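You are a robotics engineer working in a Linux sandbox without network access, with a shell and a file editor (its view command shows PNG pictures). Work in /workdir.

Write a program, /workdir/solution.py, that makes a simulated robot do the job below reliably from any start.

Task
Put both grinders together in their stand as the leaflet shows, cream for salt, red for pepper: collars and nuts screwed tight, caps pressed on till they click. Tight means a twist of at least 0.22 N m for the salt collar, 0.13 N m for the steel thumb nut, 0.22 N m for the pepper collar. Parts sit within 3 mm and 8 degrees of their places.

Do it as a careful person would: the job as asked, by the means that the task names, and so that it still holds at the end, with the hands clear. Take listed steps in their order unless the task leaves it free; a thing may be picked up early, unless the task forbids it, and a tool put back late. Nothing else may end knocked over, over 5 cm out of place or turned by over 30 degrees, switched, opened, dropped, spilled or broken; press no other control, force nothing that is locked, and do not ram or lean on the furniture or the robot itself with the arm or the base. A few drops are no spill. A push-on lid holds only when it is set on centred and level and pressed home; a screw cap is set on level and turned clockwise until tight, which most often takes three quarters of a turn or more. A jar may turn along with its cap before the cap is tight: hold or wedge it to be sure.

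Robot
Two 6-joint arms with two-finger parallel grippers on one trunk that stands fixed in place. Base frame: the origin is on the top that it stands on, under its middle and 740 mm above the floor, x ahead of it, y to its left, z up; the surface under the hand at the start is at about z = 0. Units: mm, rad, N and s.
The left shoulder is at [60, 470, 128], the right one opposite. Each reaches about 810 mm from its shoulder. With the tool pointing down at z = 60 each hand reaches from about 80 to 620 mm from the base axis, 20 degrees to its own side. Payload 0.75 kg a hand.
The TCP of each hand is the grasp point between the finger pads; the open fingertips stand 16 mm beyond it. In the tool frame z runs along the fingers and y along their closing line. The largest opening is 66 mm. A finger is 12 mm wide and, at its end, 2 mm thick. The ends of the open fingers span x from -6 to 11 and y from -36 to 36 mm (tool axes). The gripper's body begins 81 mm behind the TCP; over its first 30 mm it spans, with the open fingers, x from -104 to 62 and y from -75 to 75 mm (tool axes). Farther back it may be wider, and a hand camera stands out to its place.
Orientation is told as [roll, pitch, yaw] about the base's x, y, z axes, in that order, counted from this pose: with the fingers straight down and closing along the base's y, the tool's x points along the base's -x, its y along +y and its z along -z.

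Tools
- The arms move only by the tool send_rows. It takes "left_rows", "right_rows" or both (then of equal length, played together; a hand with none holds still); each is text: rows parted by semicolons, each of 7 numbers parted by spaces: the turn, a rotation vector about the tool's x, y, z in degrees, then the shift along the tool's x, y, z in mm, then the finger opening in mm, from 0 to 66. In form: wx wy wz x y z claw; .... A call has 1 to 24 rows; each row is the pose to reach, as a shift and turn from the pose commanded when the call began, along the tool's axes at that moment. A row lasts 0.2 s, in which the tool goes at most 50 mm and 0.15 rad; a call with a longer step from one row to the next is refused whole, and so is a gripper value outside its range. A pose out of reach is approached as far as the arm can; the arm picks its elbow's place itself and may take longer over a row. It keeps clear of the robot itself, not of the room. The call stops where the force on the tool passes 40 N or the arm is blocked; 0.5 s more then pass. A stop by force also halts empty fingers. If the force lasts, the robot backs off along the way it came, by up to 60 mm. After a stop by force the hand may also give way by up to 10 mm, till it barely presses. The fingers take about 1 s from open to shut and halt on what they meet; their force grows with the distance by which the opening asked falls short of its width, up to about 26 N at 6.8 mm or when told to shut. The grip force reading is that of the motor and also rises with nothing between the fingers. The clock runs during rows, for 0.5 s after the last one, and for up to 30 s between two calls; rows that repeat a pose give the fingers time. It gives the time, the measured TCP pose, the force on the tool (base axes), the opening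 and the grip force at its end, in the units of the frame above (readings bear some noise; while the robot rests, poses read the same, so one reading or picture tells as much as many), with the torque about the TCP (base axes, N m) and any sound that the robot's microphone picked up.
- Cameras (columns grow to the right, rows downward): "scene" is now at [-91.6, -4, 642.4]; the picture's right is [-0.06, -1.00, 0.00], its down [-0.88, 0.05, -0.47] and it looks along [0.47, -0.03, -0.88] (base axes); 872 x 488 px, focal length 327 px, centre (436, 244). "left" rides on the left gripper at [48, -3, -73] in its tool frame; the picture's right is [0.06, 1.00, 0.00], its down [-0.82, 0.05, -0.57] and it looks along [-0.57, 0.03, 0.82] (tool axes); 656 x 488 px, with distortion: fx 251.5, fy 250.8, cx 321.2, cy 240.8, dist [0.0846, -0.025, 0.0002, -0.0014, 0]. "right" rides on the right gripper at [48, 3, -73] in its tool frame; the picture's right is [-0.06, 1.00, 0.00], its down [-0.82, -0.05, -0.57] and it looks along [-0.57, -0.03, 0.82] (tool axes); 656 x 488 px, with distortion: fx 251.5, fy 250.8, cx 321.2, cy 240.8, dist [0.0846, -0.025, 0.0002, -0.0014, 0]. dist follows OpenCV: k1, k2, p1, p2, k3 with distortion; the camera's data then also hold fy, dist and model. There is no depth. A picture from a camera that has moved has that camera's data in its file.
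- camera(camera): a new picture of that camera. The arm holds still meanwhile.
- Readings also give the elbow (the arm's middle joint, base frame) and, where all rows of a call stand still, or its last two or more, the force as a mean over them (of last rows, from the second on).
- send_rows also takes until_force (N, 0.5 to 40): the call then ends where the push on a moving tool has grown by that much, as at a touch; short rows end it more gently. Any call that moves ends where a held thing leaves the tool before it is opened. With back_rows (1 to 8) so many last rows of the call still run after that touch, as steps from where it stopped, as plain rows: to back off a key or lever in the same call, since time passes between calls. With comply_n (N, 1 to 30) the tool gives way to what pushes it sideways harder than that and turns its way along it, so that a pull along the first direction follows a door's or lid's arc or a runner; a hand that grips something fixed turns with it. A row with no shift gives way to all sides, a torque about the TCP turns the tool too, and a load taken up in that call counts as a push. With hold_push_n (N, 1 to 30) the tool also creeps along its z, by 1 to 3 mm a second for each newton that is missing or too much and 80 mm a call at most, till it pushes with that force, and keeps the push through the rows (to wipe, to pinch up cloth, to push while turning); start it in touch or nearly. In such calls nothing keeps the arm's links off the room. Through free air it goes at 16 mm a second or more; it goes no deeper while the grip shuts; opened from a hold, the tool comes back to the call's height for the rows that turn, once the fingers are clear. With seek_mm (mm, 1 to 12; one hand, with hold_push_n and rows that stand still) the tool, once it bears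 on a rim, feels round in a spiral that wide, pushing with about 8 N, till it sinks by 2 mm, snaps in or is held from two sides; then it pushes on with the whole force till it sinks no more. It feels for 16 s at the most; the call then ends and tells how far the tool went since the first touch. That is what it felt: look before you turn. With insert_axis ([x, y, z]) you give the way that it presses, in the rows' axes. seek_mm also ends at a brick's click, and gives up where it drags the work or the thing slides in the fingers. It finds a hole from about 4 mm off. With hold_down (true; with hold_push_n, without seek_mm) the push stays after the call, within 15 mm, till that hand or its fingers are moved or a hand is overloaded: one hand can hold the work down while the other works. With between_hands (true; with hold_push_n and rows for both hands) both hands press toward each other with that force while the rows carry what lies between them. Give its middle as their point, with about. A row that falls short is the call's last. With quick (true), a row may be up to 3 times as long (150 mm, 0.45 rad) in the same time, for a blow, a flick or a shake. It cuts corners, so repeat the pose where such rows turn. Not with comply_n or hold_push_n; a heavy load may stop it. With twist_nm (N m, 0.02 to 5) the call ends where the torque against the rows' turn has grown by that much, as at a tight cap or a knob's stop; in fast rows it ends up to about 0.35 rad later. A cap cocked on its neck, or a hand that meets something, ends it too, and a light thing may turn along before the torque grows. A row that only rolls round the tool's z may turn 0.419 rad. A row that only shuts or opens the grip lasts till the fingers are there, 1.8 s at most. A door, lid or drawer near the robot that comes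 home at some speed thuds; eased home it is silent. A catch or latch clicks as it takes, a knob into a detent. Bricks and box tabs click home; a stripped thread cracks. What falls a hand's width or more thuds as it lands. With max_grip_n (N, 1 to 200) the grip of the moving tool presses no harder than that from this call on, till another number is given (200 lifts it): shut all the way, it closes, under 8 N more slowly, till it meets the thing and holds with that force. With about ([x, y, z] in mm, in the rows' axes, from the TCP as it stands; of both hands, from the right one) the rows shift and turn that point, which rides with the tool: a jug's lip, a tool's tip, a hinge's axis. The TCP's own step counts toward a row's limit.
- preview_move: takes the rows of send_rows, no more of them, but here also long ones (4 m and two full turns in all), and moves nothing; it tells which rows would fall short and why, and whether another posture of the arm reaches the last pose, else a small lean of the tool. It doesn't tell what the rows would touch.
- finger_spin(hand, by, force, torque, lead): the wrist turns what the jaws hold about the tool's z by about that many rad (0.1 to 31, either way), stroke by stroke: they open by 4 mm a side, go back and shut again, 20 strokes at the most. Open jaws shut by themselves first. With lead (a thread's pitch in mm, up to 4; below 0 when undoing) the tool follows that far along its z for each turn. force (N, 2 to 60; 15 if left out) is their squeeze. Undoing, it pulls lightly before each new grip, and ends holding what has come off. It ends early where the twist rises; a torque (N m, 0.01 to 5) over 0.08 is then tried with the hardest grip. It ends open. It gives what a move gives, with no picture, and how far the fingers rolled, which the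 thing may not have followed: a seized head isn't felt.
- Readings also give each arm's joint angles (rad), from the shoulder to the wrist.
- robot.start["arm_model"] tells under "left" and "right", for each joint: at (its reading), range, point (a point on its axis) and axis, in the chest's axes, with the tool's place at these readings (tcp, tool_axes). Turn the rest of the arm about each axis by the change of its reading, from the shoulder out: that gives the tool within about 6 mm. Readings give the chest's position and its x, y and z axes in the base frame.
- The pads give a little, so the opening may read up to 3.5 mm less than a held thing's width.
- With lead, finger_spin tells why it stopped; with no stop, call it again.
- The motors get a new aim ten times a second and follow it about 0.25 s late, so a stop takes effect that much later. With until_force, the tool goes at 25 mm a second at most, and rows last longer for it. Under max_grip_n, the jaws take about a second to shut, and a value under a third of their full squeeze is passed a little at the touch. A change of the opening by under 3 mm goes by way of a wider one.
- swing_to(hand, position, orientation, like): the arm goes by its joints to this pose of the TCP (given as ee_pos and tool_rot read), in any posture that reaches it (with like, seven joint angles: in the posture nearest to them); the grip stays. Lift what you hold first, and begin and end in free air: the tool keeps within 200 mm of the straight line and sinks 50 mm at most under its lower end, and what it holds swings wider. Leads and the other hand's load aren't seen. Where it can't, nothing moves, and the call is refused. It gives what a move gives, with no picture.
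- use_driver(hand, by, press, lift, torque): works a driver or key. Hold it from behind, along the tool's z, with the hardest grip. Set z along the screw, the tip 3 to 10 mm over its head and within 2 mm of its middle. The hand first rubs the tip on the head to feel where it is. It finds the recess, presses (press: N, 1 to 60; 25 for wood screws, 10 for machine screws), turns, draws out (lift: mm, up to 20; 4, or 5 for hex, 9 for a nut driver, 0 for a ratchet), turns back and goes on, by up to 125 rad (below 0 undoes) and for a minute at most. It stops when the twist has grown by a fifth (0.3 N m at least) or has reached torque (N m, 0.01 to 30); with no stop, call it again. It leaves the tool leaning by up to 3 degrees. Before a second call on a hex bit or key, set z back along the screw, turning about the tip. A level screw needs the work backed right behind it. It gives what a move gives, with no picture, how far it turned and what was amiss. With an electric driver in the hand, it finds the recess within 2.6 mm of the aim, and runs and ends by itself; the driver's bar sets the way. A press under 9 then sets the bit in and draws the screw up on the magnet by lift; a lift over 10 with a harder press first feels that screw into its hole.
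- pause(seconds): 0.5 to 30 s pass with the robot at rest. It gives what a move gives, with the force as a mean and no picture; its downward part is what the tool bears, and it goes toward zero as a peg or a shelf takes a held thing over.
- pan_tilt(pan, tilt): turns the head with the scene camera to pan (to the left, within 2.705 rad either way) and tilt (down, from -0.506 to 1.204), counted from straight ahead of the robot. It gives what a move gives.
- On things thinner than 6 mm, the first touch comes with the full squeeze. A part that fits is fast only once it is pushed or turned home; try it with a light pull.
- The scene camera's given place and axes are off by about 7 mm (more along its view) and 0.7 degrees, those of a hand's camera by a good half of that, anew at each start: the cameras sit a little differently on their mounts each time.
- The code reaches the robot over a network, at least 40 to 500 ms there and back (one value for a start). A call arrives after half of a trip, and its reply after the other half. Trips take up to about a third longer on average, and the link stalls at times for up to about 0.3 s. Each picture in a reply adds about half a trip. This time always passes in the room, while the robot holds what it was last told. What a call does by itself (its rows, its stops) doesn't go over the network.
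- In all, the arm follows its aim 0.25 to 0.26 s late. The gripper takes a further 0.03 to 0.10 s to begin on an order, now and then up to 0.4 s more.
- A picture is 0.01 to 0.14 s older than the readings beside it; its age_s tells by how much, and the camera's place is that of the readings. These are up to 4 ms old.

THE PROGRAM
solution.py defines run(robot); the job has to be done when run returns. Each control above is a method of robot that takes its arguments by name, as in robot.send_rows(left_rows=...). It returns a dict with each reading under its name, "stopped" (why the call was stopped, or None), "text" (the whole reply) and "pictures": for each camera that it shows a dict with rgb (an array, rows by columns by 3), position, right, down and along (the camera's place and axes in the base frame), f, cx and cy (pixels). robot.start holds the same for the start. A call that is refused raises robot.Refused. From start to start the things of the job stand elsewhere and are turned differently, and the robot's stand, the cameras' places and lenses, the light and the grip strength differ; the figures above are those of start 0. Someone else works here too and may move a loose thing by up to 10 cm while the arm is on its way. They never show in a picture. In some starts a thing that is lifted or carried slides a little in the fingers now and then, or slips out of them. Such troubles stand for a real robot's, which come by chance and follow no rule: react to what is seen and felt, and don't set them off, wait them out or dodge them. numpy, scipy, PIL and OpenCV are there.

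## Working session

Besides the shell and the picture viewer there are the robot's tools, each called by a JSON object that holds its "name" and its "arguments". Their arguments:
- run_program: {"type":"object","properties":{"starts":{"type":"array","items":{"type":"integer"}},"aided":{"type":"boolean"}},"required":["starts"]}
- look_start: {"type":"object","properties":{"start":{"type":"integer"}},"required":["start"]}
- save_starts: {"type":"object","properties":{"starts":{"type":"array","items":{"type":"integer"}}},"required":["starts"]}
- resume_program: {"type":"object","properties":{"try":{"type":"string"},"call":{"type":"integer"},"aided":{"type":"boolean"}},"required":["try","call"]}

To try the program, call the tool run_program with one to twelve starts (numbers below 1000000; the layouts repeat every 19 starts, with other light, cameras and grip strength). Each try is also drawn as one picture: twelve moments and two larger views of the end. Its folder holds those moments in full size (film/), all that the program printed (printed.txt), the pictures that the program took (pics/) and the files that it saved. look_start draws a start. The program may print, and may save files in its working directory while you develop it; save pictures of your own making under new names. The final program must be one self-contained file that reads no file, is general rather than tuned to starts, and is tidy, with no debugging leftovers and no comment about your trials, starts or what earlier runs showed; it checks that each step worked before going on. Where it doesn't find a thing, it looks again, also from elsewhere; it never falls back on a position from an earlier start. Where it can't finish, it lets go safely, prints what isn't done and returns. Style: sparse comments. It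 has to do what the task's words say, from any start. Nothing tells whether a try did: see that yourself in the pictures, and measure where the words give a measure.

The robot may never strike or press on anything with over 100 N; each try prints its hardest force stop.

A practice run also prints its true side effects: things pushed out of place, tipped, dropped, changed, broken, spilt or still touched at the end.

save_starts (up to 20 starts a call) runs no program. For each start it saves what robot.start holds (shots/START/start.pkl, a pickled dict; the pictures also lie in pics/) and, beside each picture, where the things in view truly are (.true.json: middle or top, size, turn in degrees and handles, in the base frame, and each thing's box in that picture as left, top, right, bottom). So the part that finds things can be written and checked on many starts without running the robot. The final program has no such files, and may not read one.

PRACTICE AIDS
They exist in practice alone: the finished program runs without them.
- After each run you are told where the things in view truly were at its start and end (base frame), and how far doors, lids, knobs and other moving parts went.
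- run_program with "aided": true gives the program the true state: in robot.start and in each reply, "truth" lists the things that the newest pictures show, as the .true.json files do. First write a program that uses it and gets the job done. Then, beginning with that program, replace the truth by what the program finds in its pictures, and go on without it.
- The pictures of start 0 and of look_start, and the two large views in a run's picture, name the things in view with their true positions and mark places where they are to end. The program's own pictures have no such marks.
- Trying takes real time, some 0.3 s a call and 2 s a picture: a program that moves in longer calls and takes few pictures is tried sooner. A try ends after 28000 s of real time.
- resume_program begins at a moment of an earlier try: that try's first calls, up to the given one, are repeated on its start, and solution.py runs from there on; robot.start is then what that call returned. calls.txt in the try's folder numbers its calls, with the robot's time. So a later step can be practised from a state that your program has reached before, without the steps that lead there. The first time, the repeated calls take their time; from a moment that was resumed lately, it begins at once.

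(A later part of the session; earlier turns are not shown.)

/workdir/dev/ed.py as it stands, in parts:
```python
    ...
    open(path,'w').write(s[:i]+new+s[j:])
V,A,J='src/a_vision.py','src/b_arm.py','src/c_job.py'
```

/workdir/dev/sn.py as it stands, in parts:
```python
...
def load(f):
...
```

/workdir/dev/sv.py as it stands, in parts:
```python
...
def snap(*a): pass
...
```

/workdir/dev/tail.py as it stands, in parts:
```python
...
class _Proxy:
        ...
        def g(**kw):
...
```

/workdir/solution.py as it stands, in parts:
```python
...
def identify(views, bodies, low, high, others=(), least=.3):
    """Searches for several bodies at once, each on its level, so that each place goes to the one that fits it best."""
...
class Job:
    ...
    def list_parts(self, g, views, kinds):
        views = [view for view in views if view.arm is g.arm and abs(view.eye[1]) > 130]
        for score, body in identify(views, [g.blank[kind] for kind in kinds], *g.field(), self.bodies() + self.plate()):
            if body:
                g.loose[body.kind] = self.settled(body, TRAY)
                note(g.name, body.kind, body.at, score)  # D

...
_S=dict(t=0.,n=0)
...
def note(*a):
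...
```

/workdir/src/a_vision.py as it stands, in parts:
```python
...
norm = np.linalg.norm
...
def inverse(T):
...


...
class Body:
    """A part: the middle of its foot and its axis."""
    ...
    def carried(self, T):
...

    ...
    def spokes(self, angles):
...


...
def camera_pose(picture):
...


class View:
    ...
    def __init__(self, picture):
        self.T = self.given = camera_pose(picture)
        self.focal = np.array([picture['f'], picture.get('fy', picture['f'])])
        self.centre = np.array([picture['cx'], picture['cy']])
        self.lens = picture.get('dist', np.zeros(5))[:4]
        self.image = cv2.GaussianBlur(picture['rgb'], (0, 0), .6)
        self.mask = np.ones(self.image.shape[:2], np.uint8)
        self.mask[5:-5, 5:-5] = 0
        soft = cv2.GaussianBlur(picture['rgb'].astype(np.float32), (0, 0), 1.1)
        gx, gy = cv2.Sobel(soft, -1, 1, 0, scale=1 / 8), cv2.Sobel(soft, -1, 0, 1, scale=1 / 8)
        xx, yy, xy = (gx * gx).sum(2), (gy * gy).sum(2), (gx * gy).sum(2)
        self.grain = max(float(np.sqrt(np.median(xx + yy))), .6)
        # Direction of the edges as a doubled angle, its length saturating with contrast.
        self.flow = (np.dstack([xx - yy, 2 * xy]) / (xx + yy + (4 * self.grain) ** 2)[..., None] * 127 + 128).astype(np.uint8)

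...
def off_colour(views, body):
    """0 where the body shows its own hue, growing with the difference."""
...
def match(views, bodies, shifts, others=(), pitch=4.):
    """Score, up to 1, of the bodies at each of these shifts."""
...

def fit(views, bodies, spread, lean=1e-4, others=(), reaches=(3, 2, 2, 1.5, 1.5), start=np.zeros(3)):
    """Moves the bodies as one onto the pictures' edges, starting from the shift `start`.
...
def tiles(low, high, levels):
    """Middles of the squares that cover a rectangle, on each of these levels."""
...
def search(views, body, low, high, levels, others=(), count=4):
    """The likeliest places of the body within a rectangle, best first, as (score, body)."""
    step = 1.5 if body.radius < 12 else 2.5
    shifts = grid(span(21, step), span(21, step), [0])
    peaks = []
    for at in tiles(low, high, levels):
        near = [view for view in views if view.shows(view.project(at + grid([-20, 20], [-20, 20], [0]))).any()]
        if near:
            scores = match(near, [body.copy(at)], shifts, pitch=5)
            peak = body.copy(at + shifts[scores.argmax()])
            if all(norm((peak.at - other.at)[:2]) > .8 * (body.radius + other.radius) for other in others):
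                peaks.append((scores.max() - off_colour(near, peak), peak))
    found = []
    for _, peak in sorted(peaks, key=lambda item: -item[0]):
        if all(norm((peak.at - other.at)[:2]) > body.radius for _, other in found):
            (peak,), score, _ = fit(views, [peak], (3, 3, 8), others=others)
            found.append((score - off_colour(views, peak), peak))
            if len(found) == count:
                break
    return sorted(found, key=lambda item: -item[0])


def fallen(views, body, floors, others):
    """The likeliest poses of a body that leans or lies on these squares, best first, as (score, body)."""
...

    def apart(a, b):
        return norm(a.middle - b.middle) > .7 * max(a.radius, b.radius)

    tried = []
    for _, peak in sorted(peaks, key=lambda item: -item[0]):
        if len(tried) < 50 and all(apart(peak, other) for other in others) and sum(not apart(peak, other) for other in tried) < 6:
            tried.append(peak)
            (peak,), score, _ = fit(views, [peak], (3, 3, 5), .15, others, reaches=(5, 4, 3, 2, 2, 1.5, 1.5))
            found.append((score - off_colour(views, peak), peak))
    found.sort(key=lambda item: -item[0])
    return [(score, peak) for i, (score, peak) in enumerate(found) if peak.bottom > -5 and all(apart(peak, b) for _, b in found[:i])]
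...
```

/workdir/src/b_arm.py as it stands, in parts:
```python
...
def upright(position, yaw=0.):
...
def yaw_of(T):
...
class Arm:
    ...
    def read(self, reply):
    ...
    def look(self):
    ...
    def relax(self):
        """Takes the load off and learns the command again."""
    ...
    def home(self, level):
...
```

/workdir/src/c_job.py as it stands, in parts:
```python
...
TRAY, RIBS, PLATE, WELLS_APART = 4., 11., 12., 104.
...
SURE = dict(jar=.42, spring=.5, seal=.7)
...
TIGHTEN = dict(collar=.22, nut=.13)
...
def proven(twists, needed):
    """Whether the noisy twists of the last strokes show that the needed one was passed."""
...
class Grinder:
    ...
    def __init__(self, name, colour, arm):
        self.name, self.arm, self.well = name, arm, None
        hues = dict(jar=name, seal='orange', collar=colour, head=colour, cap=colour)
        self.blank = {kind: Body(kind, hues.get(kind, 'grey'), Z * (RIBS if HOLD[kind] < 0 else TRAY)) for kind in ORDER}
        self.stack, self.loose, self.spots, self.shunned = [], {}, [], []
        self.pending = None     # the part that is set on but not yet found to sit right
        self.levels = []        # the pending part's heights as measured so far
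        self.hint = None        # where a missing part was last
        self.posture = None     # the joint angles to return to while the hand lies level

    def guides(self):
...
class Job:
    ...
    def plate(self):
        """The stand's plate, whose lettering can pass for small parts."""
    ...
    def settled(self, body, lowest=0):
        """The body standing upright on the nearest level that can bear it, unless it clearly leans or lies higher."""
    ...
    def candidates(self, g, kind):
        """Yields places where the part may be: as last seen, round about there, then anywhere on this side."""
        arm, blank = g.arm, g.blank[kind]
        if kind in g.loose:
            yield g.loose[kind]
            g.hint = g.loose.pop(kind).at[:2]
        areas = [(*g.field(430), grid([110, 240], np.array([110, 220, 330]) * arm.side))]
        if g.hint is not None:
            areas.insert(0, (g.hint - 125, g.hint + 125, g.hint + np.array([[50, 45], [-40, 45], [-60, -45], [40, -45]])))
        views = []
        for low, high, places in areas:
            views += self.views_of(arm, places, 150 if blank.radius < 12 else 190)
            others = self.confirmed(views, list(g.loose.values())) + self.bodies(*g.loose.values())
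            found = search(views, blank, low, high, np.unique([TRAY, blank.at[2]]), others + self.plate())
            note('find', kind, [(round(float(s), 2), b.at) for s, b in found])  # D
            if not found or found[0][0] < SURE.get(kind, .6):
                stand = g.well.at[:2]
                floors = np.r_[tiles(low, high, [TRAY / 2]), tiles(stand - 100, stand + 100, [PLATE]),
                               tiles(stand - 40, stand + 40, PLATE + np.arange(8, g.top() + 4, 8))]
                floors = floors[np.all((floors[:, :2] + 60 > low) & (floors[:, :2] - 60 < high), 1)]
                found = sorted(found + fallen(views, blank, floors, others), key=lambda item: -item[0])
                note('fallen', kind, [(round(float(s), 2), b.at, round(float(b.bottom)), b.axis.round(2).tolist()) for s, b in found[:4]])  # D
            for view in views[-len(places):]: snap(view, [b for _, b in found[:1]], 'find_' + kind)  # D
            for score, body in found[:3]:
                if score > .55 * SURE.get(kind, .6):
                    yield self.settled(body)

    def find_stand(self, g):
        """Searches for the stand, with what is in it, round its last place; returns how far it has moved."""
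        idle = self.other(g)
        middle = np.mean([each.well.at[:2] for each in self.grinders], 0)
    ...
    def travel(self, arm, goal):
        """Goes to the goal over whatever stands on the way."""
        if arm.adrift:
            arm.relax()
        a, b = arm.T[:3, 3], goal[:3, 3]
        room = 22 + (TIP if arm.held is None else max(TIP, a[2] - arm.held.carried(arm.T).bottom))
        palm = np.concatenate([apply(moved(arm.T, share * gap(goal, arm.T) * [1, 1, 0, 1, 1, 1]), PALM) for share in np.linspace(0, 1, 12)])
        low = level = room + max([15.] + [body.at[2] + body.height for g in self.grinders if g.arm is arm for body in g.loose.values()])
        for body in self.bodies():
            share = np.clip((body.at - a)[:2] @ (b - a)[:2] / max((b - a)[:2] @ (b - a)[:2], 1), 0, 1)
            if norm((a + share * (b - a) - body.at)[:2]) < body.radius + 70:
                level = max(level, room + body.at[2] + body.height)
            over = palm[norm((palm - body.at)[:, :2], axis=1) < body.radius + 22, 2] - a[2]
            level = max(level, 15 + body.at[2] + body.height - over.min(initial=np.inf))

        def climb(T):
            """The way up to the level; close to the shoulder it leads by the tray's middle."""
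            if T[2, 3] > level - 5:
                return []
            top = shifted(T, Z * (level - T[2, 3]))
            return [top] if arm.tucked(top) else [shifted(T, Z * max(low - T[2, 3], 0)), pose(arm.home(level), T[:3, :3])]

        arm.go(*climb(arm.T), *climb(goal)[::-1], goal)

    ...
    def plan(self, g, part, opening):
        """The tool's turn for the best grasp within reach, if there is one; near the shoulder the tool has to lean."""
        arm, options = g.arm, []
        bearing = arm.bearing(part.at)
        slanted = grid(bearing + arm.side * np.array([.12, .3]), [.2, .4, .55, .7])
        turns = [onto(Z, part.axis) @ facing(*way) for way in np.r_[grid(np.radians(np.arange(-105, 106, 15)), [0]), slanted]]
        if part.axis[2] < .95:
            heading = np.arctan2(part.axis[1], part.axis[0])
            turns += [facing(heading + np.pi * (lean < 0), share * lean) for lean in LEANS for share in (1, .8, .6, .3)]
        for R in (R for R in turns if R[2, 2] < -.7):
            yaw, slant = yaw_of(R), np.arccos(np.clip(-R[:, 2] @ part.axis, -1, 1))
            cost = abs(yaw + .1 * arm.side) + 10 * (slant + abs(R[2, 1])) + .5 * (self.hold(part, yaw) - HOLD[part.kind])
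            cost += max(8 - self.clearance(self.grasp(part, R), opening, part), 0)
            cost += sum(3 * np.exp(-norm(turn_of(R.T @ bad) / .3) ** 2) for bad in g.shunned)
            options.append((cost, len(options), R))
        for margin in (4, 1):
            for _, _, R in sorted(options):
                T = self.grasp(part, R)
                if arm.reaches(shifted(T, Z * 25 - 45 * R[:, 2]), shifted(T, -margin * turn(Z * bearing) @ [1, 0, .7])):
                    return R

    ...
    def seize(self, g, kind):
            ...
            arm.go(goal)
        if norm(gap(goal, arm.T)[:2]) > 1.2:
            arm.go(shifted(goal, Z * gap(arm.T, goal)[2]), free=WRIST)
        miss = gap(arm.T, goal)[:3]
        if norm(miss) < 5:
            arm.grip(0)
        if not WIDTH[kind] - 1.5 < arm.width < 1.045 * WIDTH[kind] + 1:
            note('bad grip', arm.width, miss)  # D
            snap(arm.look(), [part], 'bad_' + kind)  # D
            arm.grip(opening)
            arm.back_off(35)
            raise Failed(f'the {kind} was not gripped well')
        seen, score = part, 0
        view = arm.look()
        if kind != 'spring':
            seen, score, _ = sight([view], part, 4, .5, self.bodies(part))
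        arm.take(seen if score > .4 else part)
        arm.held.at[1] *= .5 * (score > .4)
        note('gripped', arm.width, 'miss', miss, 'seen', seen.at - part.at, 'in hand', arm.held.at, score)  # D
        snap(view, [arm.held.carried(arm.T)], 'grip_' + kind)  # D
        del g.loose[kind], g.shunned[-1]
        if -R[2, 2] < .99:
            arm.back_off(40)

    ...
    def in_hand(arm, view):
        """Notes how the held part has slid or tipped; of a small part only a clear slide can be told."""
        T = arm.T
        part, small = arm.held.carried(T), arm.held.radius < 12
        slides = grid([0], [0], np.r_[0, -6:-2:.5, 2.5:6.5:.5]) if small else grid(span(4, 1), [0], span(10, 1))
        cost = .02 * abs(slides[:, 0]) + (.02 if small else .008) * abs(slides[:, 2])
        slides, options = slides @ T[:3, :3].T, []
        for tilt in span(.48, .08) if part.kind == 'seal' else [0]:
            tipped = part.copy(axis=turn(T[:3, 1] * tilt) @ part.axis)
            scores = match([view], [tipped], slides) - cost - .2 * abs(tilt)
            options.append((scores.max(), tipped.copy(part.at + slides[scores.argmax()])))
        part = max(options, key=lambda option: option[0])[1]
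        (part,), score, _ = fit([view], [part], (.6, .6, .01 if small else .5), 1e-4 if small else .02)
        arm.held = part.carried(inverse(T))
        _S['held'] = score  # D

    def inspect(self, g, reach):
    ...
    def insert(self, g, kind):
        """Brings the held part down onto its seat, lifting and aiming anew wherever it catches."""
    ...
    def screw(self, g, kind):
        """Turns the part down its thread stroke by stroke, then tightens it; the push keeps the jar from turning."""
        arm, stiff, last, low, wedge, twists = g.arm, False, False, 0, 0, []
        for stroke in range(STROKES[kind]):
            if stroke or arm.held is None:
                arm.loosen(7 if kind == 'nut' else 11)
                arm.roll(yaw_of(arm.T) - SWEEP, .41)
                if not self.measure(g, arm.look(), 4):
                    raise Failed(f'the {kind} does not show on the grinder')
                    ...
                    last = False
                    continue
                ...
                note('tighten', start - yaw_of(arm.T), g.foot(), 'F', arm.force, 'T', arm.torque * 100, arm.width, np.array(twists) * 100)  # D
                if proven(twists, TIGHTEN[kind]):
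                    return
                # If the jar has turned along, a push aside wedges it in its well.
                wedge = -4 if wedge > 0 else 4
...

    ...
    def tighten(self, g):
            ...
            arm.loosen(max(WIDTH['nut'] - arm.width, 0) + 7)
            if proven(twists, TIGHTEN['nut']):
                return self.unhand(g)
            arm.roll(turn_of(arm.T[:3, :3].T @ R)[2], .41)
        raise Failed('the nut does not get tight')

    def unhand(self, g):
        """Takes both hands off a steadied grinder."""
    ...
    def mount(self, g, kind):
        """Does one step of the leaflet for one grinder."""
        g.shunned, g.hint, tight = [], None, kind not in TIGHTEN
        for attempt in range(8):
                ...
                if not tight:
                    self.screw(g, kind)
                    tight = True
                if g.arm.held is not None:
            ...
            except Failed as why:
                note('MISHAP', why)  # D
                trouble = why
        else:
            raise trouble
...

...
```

```bash
cd /workdir; cat dev/ed.py; python3 - <<'E'
import sys; sys.path.insert(0,'dev')
def sub(p,a,b):
    s=open(p).read(); assert s.count(a)==1,(p,a,s.count(a)); open(p,'w').write(s.replace(a,b))
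V,A,J='src/a_vision.py','src/b_arm.py','src/c_job.py'
sub(V,'''    def apart(a, b):
        return norm(a.middle - b.middle) > .7 * max(a.radius, b.radius)

    tried = []
    for _, peak in sorted(peaks, key=lambda item: -item[0]):
''','''    def apart(a, b):
        return norm(a.middle - b.middle) > .7 * max(a.radius, b.radius)

    def echo(peak):
        """What the pose scores a length farther on, as it does along any straight edge."""
        return max(match(views, [peak], body.spokes(np.arange(48) * np.pi / 24) * max(2 * body.radius, body.height)).max() - .12, 0)

    tried, peaks = [], [(score - echo(peak), peak) for score, peak in sorted(peaks, key=lambda item: -item[0])[:600]]
    for _, peak in sorted(peaks, key=lambda item: -item[0]):
''')
sub(V,'''            found.append((score - off_colour(views, peak), peak))
    found.sort(''','''            found.append((score - off_colour(views, peak) - echo(peak), peak))
    found.sort(''')
sub(J,'''np.unique([TRAY, blank.at[2]]), others + self.plate())''','''[TRAY / 2, PLATE], others, 6)''')
sub(J,'''                found = sorted(found + fallen(views, blank, floors, others), key=lambda item: -item[0])
''','''                found += [(score - .06, body) for score, body in fallen(views, blank, floors, others)]
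''')
sub(J,'''            for view in views[-len(places):]: snap(view, [b for _, b in found[:1]], 'find_' + kind)  # D
            for score, body in found[:3]:
                if score > .55 * SURE.get(kind, .6):
                    yield self.settled(body)
''','''            for view in views[-len(places):]: snap(view, [b for _, b in found[:1]], 'find_' + kind)  # D
            for _ in range(3):
                rated = [score - .2 * sum(norm(body.middle - at) < body.radius + 4 for at in g.visited) for score, body in found]
                if max(rated, default=0) > .5 * SURE.get(kind, .6):
                    body = found.pop(np.argmax(rated))[1]
                    g.visited.append(body.middle)
                    yield self.settled(body)
''')
sub(J,"        self.hint = None        # where a missing part was last\n","        self.hint = None        # where a missing part was last\n        self.visited = []       # where it has been sought already\n")
sub(J,"        g.shunned, g.hint, tight = [], None, kind not in TIGHTEN","        g.shunned, g.visited, g.hint, tight = [], [], None, kind not in TIGHTEN")
sub(J,"        del g.loose[kind], g.shunned[-1]\n","        del g.loose[kind], g.shunned[-1], g.visited[:]\n")
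sub(J,'''            snap(arm.look(), [part], 'bad_' + kind)  # D
''','''            snap(arm.look(), [part], 'bad_' + kind)  # D
            if arm.width < 3:
                g.hint = g.loose.pop(kind).at[:2]
''')
sub(J,"for R in (R for R in turns if R[2, 2] < -.7):","for R in (R for R in turns if R[2, 2] < -.7 and abs(yaw_of(R)) < 2.6):")
sub(J,'''        if arm.adrift:
            arm.relax()
        a, b = arm.T''','''        if arm.adrift:
            arm.relax()
        if abs(yaw_of(goal) - yaw_of(arm.T)) > 2.8:
            # The short way round would run into the wrist's limit.
            self.travel(arm, upright(arm.home(170)))
        a, b = arm.T''')
E
sed -n '/def candidates/,/def find_stand/p' src/c_job.py
cat > dev/fe.py <<'E'
import sys; sys.path.insert(0,'/workdir/dev')
from sn import *
def case(run,t,kind,hue,c,w,lv=[]):
    L=[load(f) for f in sorted(glob.glob(f'runs/{run}/snap/{t}*find_{kind}.pkl'))]; V=[x[0] for x in L]
    c=np.array(c,float); w=np.array(w,float); low,high=c-125,c+125
    F=np.r_[tiles(low,high,[2]),tiles(w-100,w+100,[12]),tiles(w-40,w+40,lv or [20])]
    F=F[np.all((F[:,:2]+60>low)&(F[:,:2]-60<high),1)]
    O=[Body('well','wood',[*w,0])]+[Body('jar','salt',[*w,12])]*(kind!='jar')
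    t0=time.time(); S=search(V,Body(kind,hue),low,high,[2,12],O,6); R=fallen(V,Body(kind,hue),F,O)
    print(run,t,kind,f'{time.time()-t0:.0f}s')
    for tag,Q in(('S',S[:2]),('F',R[:3])):
        for s,b in Q: print('  ',tag,f'{s:.2f}',b.at.round().tolist(),b.axis.round(1).tolist(),round(float(b.bottom)),flush=True)
C=[('032_start75','1050.2','nut','grey',(250,-344),(191,-50)),('032_start92','0874.5','nut','grey',(240,310),(189,32)),
('031_start75','012','jar','pepper',(234,-345),(190,-70)),('031_start80','010','jar','pepper',(220,-348),(190,-59)),('031_start92','010','jar','salt',(224,310),(189,32)),
('031_start92','022','seal','orange',(185,42),(189,32),list(range(20,94,8))),('032_start92','1030.4','cap','cream',(224,311),(189,32)),('032_start92','0495.7','ring','grey',(200,250),(189,32)),
('032_start80','0162.9','collar','cream',(219,118),(201,44)),('032_start92','0694.3','washer','grey',(166,-105),(187,-73))]
for c in C[int(sys.argv[1])::2]: case(*c)
E
(OPENBLAS_NUM_THREADS=1 timeout 250 python3 dev/fe.py 0 > /tmp/fe0 2>&1 & OPENBLAS_NUM_THREADS=1 timeout 250 python3 dev/fe.py 1 > /tmp/fe1 2>&1; wait); cat /tmp/fe0 /tmp/fe1
```

```text
def sub(path, pairs):
    s=open(path).read()
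    for a,b in pairs:
        assert s.count(a)==1,(path,a,s.count(a))
        s=s.replace(a,b)
    open(path,'w').write(s)
def between(path,a,b,new):
    s=open(path).read(); assert s.count(a)==1,a
    i=s.index(a); j=s.index(b,i+1)
    open(path,'w').write(s[:i]+new+s[j:])
V,A,J='src/a_vision.py','src/b_arm.py','src/c_job.py'
    def candidates(self, g, kind):
        """Yields places where the part may be: as last seen, round about there, then anywhere on this side."""
        arm, blank = g.arm, g.blank[kind]
        if kind in g.loose:
            yield g.loose[kind]
            g.hint = g.loose.pop(kind).at[:2]
        areas = [(*g.field(430), grid([110, 240], np.array([110, 220, 330]) * arm.side))]
        if g.hint is not None:
            areas.insert(0, (g.hint - 125, g.hint + 125, g.hint + np.array([[50, 45], [-40, 45], [-60, -45], [40, -45]])))
        views = []
        for low, high, places in areas:
            views += self.views_of(arm, places, 150 if blank.radius < 12 else 190)
            others = self.confirmed(views, list(g.loose.values())) + self.bodies(*g.loose.values())
            found = search(views, blank, low, high, [TRAY / 2, PLATE], others, 6)
            note('find', kind, [(round(float(s), 2), b.at) for s, b in found])  # D
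            if not found or found[0][0] < SURE.get(kind, .6):
                stand = g.well.at[:2]
                floors = np.r_[tiles(low, high, [TRAY / 2]), tiles(stand - 100, stand + 100, [PLATE]),
                               tiles(stand - 40, stand + 40, PLATE + np.arange(8, g.top() + 4, 8))]
                floors = floors[np.all((floors[:, :2] + 60 > low) & (floors[:, :2] - 60 < high), 1)]
                found += [(score - .06, body) for score, body in fallen(views, blank, floors, others)]
                note('fallen', kind, [(round(float(s), 2), b.at, round(float(b.bottom)), b.axis.round(2).tolist()) for s, b in found[:4]])  # D
            for view in views[-len(places):]: snap(view, [b for _, b in found[:1]], 'find_' + kind)  # D
            for _ in range(3):
                rated = [score - .2 * sum(norm(body.middle - at) < body.radius + 4 for at in g.visited) for score, body in found]
                if max(rated, default=0) > .5 * SURE.get(kind, .6):
                    body = found.pop(np.argmax(rated))[1]
                    g.visited.append(body.middle)
                    yield self.settled(body)

    def find_stand(self, g):
032_start75 1050.2 nut 14s
   S 0.32 [226.0, -326.0, 12.0] [0.0, 0.0, 1.0] 12
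   S 0.30 [147.0, -344.0, 11.0] [0.0, 0.0, 1.0] 11
   F 0.44 [172.0, -343.0, 13.0] [1.0, -0.1, 0.1] 3
   F 0.44 [219.0, -320.0, 13.0] [0.2, -1.0, 0.0] 3
   F 0.42 [179.0, -276.0, 13.0] [0.9, -0.3, -0.0] 3
031_start75 012 jar 31s
   S 0.26 [243.0, -281.0, 11.0] [0.0, -0.0, 1.0] 11
   S 0.25 [243.0, -351.0, 2.0] [-0.0, -0.0, 1.0] 2
   F 0.74 [268.0, -359.0, 30.0] [-0.8, 0.6, -0.0] 3
   F 0.58 [218.0, -326.0, 29.0] [0.8, -0.6, 0.0] 3
   F 0.38 [137.0, -275.0, 32.0] [0.8, -0.5, -0.0] 4
031_start92 010 jar 25s
   S 0.26 [230.0, 316.0, 2.0] [0.0, -0.0, 1.0] 2
   S 0.22 [222.0, 187.0, 15.0] [-0.0, -0.0, 1.0] 15
   F 0.64 [249.0, 333.0, 29.0] [-0.8, -0.6, 0.0] 3
   F 0.32 [239.0, 235.0, 13.0] [-0.1, -0.3, 0.9] 3
   F 0.25 [101.0, 440.0, 24.0] [1.0, 0.0, 0.0] -2
032_start92 1030.4 cap 14s
   S 0.42 [256.0, 244.0, 5.0] [0.0, -0.0, 1.0] 5
   S 0.34 [216.0, 339.0, 2.0] [-0.0, 0.0, 1.0] 2
   F 0.66 [201.0, 335.0, 25.0] [1.0, 0.3, -0.0] 4
   F 0.49 [258.0, 247.0, 13.0] [-0.4, -0.2, 0.9] 4
   F 0.27 [141.0, 310.0, 4.0] [-0.1, 0.1, 1.0] 1
032_start80 0162.9 collar 58s
   S 0.49 [251.0, 163.0, 18.0] [0.0, 0.0, 1.0] 18
   S 0.44 [218.0, 127.0, 10.0] [-0.0, 0.0, 1.0] 10
   F 0.51 [218.0, 122.0, 10.0] [0.0, 0.2, 1.0] 4
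   F 0.36 [195.0, 46.0, 67.0] [0.8, -0.4, -0.5] 14
   F 0.31 [243.0, 161.0, 48.0] [0.9, 0.2, -0.5] -3
032_start92 0874.5 nut 11s
   S 0.28 [242.0, 309.0, 13.0] [0.0, -0.0, 1.0] 13
   S 0.28 [247.0, 223.0, -1.0] [0.0, 0.0, 1.0] -1
   F 0.48 [244.0, 302.0, 13.0] [-0.0, 1.0, -0.0] 3
   F 0.43 [234.0, 218.0, 11.0] [-0.5, -0.9, 0.0] 1
   F 0.41 [228.0, 223.0, 11.0] [-0.9, -0.5, 0.0] 1
031_start80 010 jar 36s
   S 0.24 [211.0, -338.0, 3.0] [-0.0, 0.0, 1.0] 3
   S 0.23 [219.0, -285.0, 1.0] [0.0, 0.0, 1.0] 1
   F 0.54 [186.0, -342.0, 31.0] [1.0, 0.1, 0.0] 5
   F 0.28 [244.0, -264.0, 26.0] [-0.1, -1.0, 0.1] 0
   F 0.26 [233.0, -263.0, 27.0] [0.2, 1.0, 0.0] 1
031_start92 022 seal 61s
   S 0.01 [248.0, 162.0, 11.0] [0.0, -0.0, 1.0] 11
   S -0.16 [142.0, 60.0, 5.0] [-0.0, 0.0, 1.0] 5
   F 0.57 [188.0, 42.0, 84.0] [0.0, 0.5, 0.9] 72
   F 0.39 [159.0, 32.0, 119.0] [0.5, 0.8, 0.1] 94
   F 0.34 [178.0, 43.0, 101.0] [0.1, 0.3, 1.0] 94
032_start92 0495.7 ring 17s
   S 0.41 [240.0, 231.0, 12.0] [-0.0, -0.0, 1.0] 12
   S 0.38 [245.0, 156.0, 15.0] [-0.0, 0.0, 1.0] 15
   F 0.70 [219.0, 285.0, 20.0] [-1.0, 0.1, -0.0] 5
   F 0.40 [243.0, 235.0, 9.0] [-0.1, -0.1, 1.0] 6
   F 0.39 [194.0, 287.0, 20.0] [1.0, -0.1, 0.0] 5
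032_start92 0694.3 washer 17s
   S 0.54 [133.0, -184.0, 12.0] [0.0, 0.0, 1.0] 12
   S 0.51 [106.0, -224.0, 14.0] [-0.0, -0.0, 1.0] 14
   F 0.55 [133.0, -185.0, 13.0] [-0.0, 0.2, 1.0] 10
   F 0.48 [138.0, -78.0, 20.0] [0.1, 0.9, 0.3] 11
   F 0.48 [140.0, -91.0, 9.0] [0.5, -0.0, 0.8] 4
```

```bash
cd /workdir; python3 - <<'E'
import sys; sys.path.insert(0,'dev')
from ed import *
sub(V,[('''        """What the pose scores a length farther on, as it does along any straight edge."""
        return max(match(views, [peak], body.spokes(np.arange(48) * np.pi / 24) * max(2 * body.radius, body.height)).max() - .12, 0)
''','''        """What a lying pose also scores a length farther on, as it does along any straight edge."""
        around = body.spokes(np.arange(48) * np.pi / 24) * max(2 * body.radius, body.height)
        return max(match(views, [peak], around).max() - .12, 0) if peak.axis[2] < .93 else 0
'''),
("        self.T = self.given = camera_pose(picture)\n","        self.T = camera_pose(picture)\n        self.given = self.T  # D\n")])
sub(J,[("        if abs(yaw_of(goal) - yaw_of(arm.T)) > 2.8:\n","        if abs(yaw_of(goal) - yaw_of(arm.T)) > max(2.8, abs(yaw_of(arm.T)) + .1):\n"),
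("""        (part,), score, _ = fit([view], [part], (.6, .6, .01 if small else .5), 1e-4 if small else .02)
        arm.held = part.carried(inverse(T))
        _S['held'] = score  # D
""","""        (part,), _, _ = fit([view], [part], (.6, .6, .01 if small else .5), 1e-4 if small else .02)
        arm.held = part.carried(inverse(T))
"""),
("""                note('MISHAP', why)  # D
""","""                note('MISHAP', why)  # D
                print(f'At the {g.name} {kind}: {why}.')
"""),
("""                if proven(twists, TIGHTEN[kind]):
                    return
""","""                if proven(twists, TIGHTEN[kind]):
                    return twists[-1]
"""),
("""            if proven(twists, TIGHTEN['nut']):
                return self.unhand(g)
""","""            if proven(twists, TIGHTEN['nut']):
                self.unhand(g)
                return twists[-1]
"""),
("""                    self.screw(g, kind)
""","""                    print(f'The {g.name} {kind} is tightened to about {self.screw(g, kind):.2f} N m.')
"""),
('''"""Turns the part down its thread stroke by stroke, then tightens it; the push keeps the jar from turning."""''',
 '''"""Turns the part down its thread and tightens it, pushing to keep the jar still; returns the last twist."""'''),
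("""                note('fallen', kind, [(round(float(s), 2), b.at, round(float(b.bottom)), b.axis.round(2).tolist()) for s, b in found[:4]])  # D""",
"""                note('fallen', kind, [(round(float(s), 2), b.at, round(float(b.bottom)), b.axis.round(2).tolist()) for s, b in sorted(found, key=lambda f: -f[0])[:4]])  # D"""),
])
s=open(J).read()
s=s.replace("""                    print(f'The {g.name} {kind} is tightened to about {self.screw(g, kind):.2f} N m.')
                    tight = True
""","""                    twist, tight = self.screw(g, kind), True
                    print(f'The {g.name} {kind} is tightened to about {twist:.2f} N m.')
""")
open(J,'w').write(s)
E
cat > dev/final.sh <<'E'
#!/bin/bash
cd /workdir
cat src/a_vision.py src/b_arm.py src/c_job.py | grep -v '# D$' > solution.py
python3 -m py_compile solution.py && python3 dev/lint.py
E
cat > dev/lint.py <<'E'
import ast,builtins,re,symtable
s=open('/workdir/solution.py').read(); t=ast.parse(s)
print(len(s.splitlines()),'lines; longest',max(map(len,s.splitlines())))
top=symtable.symtable(s,'s','exec'); G={x.get_name() for x in top.get_symbols() if x.is_assigned() or x.is_imported() or x.is_namespace()}
def walk(tb):
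    for x in tb.get_symbols():
        if x.is_global() and x.is_referenced() and x.get_name() not in G and not hasattr(builtins,x.get_name()): print('undefined',x.get_name(),tb.get_name())
    for c in tb.get_children(): walk(c)
walk(top)
for f in ast.walk(t):
    if isinstance(f,ast.FunctionDef):
        st={n.id for n in ast.walk(f) if isinstance(n,ast.Name) and isinstance(n.ctx,ast.Store)}|{a.arg for a in f.args.args}; ld={n.id for n in ast.walk(f) if isinstance(n,ast.Name) and isinstance(n.ctx,ast.Load)}
        if st-ld-{'_','self'}: print('unused in',f.name,st-ld-{'_','self'})
        if len(re.findall(r'\b'+f.name+r'\b',s))<2 and f.name not in('run','__init__'): print('unused def',f.name)
for g in G:
    if len(re.findall(r'\b'+g+r'\b',s))<2: print('unused global',g)
A={n.attr for n in ast.walk(t) if isinstance(n,ast.Attribute) and isinstance(n.ctx,ast.Store)}-{n.attr for n in ast.walk(t) if isinstance(n,ast.Attribute) and isinstance(n.ctx,ast.Load)}
print('attrs never read',A); print(re.findall(r'\b(?:note|snap|trace|checkpoint|_S|open|torque)\b[\(\[]',s))
E
chmod +x dev/final.sh; dev/final.sh; cp -r src src_v9
```

```text
1600 lines; longest 144
undefined self top
unused in list_parts {'score'}
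attrs never read set()
[]
```

```bash
cd /workdir; python3 - <<'E'
import sys; sys.path.insert(0,'dev')
from ed import *
sub(J,[("for score, body in identify(views, [g.blank[kind] for kind in kinds]","for _, body in identify(views, [g.blank[kind] for kind in kinds]"),("note(g.name, body.kind, body.at, score)  # D","note(g.name, body.kind, body.at, _)  # D")])
E
dev/final.sh; rm -rf src_v9; cp -r src src_v9; cp solution.py dev/final_v9.py; sed -n '/def screw/,/def take_off/p;/def mount/,/def withdraw/p' solution.py
```

```text
1600 lines; longest 144
undefined self top
attrs never read set()
[]
    def screw(self, g, kind):
        """Turns the part down its thread and tightens it, pushing to keep the jar still; returns the last twist."""
        arm, stiff, last, low, wedge, twists = g.arm, False, False, 0, 0, []
        for stroke in range(STROKES[kind]):
            if stroke or arm.held is None:
                arm.loosen(7 if kind == 'nut' else 11)
                arm.roll(yaw_of(arm.T) - SWEEP, .41)
                if not self.measure(g, arm.look(), 4):
                    raise Failed(f'the {kind} does not show on the grinder')
                if kind == 'nut' and len(g.levels) == 2 and max(g.levels) < SEAT[kind] + 2.5:
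                    self.take_off(g)
                    raise Failed('the nut is upside down')
                if stroke > 7 and not g.threaded():
                    g.loose[kind], g.pending = g.pending, None
                    self.release(arm)
                    raise Failed(f'the {kind} does not take its thread')
                low += g.level() < SEAT[kind] + .5
                last = not last and (stiff and g.level() < SEAT[kind] + 2.5 or low > 2 * (kind == 'nut'))
                if last and kind == 'nut':
                    return self.tighten(g)
                if not self.regrip(arm, g.pending.copy(g.point(max(g.level(), SEAT[kind]))), facing(SWEEP), cup=last):
                    last = False
                    continue
            start = yaw_of(arm.T)
            if last:
                arm.bear(PUSH, 7, wedge)
                twists.append(arm.wind(.6, .025, TIGHTEN[kind]))
                if proven(twists, TIGHTEN[kind]):
                    return twists[-1]
                # If the jar has turned along, a push aside wedges it in its well.
                wedge = -4 if wedge > 0 else 4
            else:
                near = g.level() < SEAT[kind] + 2.5
                arm.bear(11 if near and kind == 'collar' else 8, 2)
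                stiff = arm.roll(start + SWEEP, .13 if near else .25, twist_nm=.08)
        raise Failed(f'the {kind} does not get tight')

    def take_off(self, g):
    def mount(self, g, kind):
        """Does one step of the leaflet for one grinder."""
        g.shunned, g.visited, g.hint, tight = [], [], None, kind not in TIGHTEN
        for attempt in range(8):
            try:
                if attempt:
                    self.recover(g, kind)
                if g.pending is None:
                    tight, g.arm.clicked = kind not in TIGHTEN, False
                    self.pick(g, kind)
                    self.insert(g, kind)
                if not tight:
                    twist, tight = self.screw(g, kind), True
                    print(f'The {g.name} {kind} is tightened to about {twist:.2f} N m.')
                if g.arm.held is not None:
                    self.release(g.arm)
                if kind == 'cap' and not g.arm.clicked:
                    self.press(g)
                if not self.judge(g):
                    tight, g.arm.clicked = kind not in TIGHTEN, False
                    raise Failed(f'the {kind} does not sit in its place')
                break
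            except Failed as why:
                print(f'At the {g.name} {kind}: {why}.')
                trouble = why
        else:
            raise trouble
        g.stack.append(g.pending.copy(g.point(SEAT[kind])))
        g.pending = None
        self.park(g)

    def withdraw(self):
```

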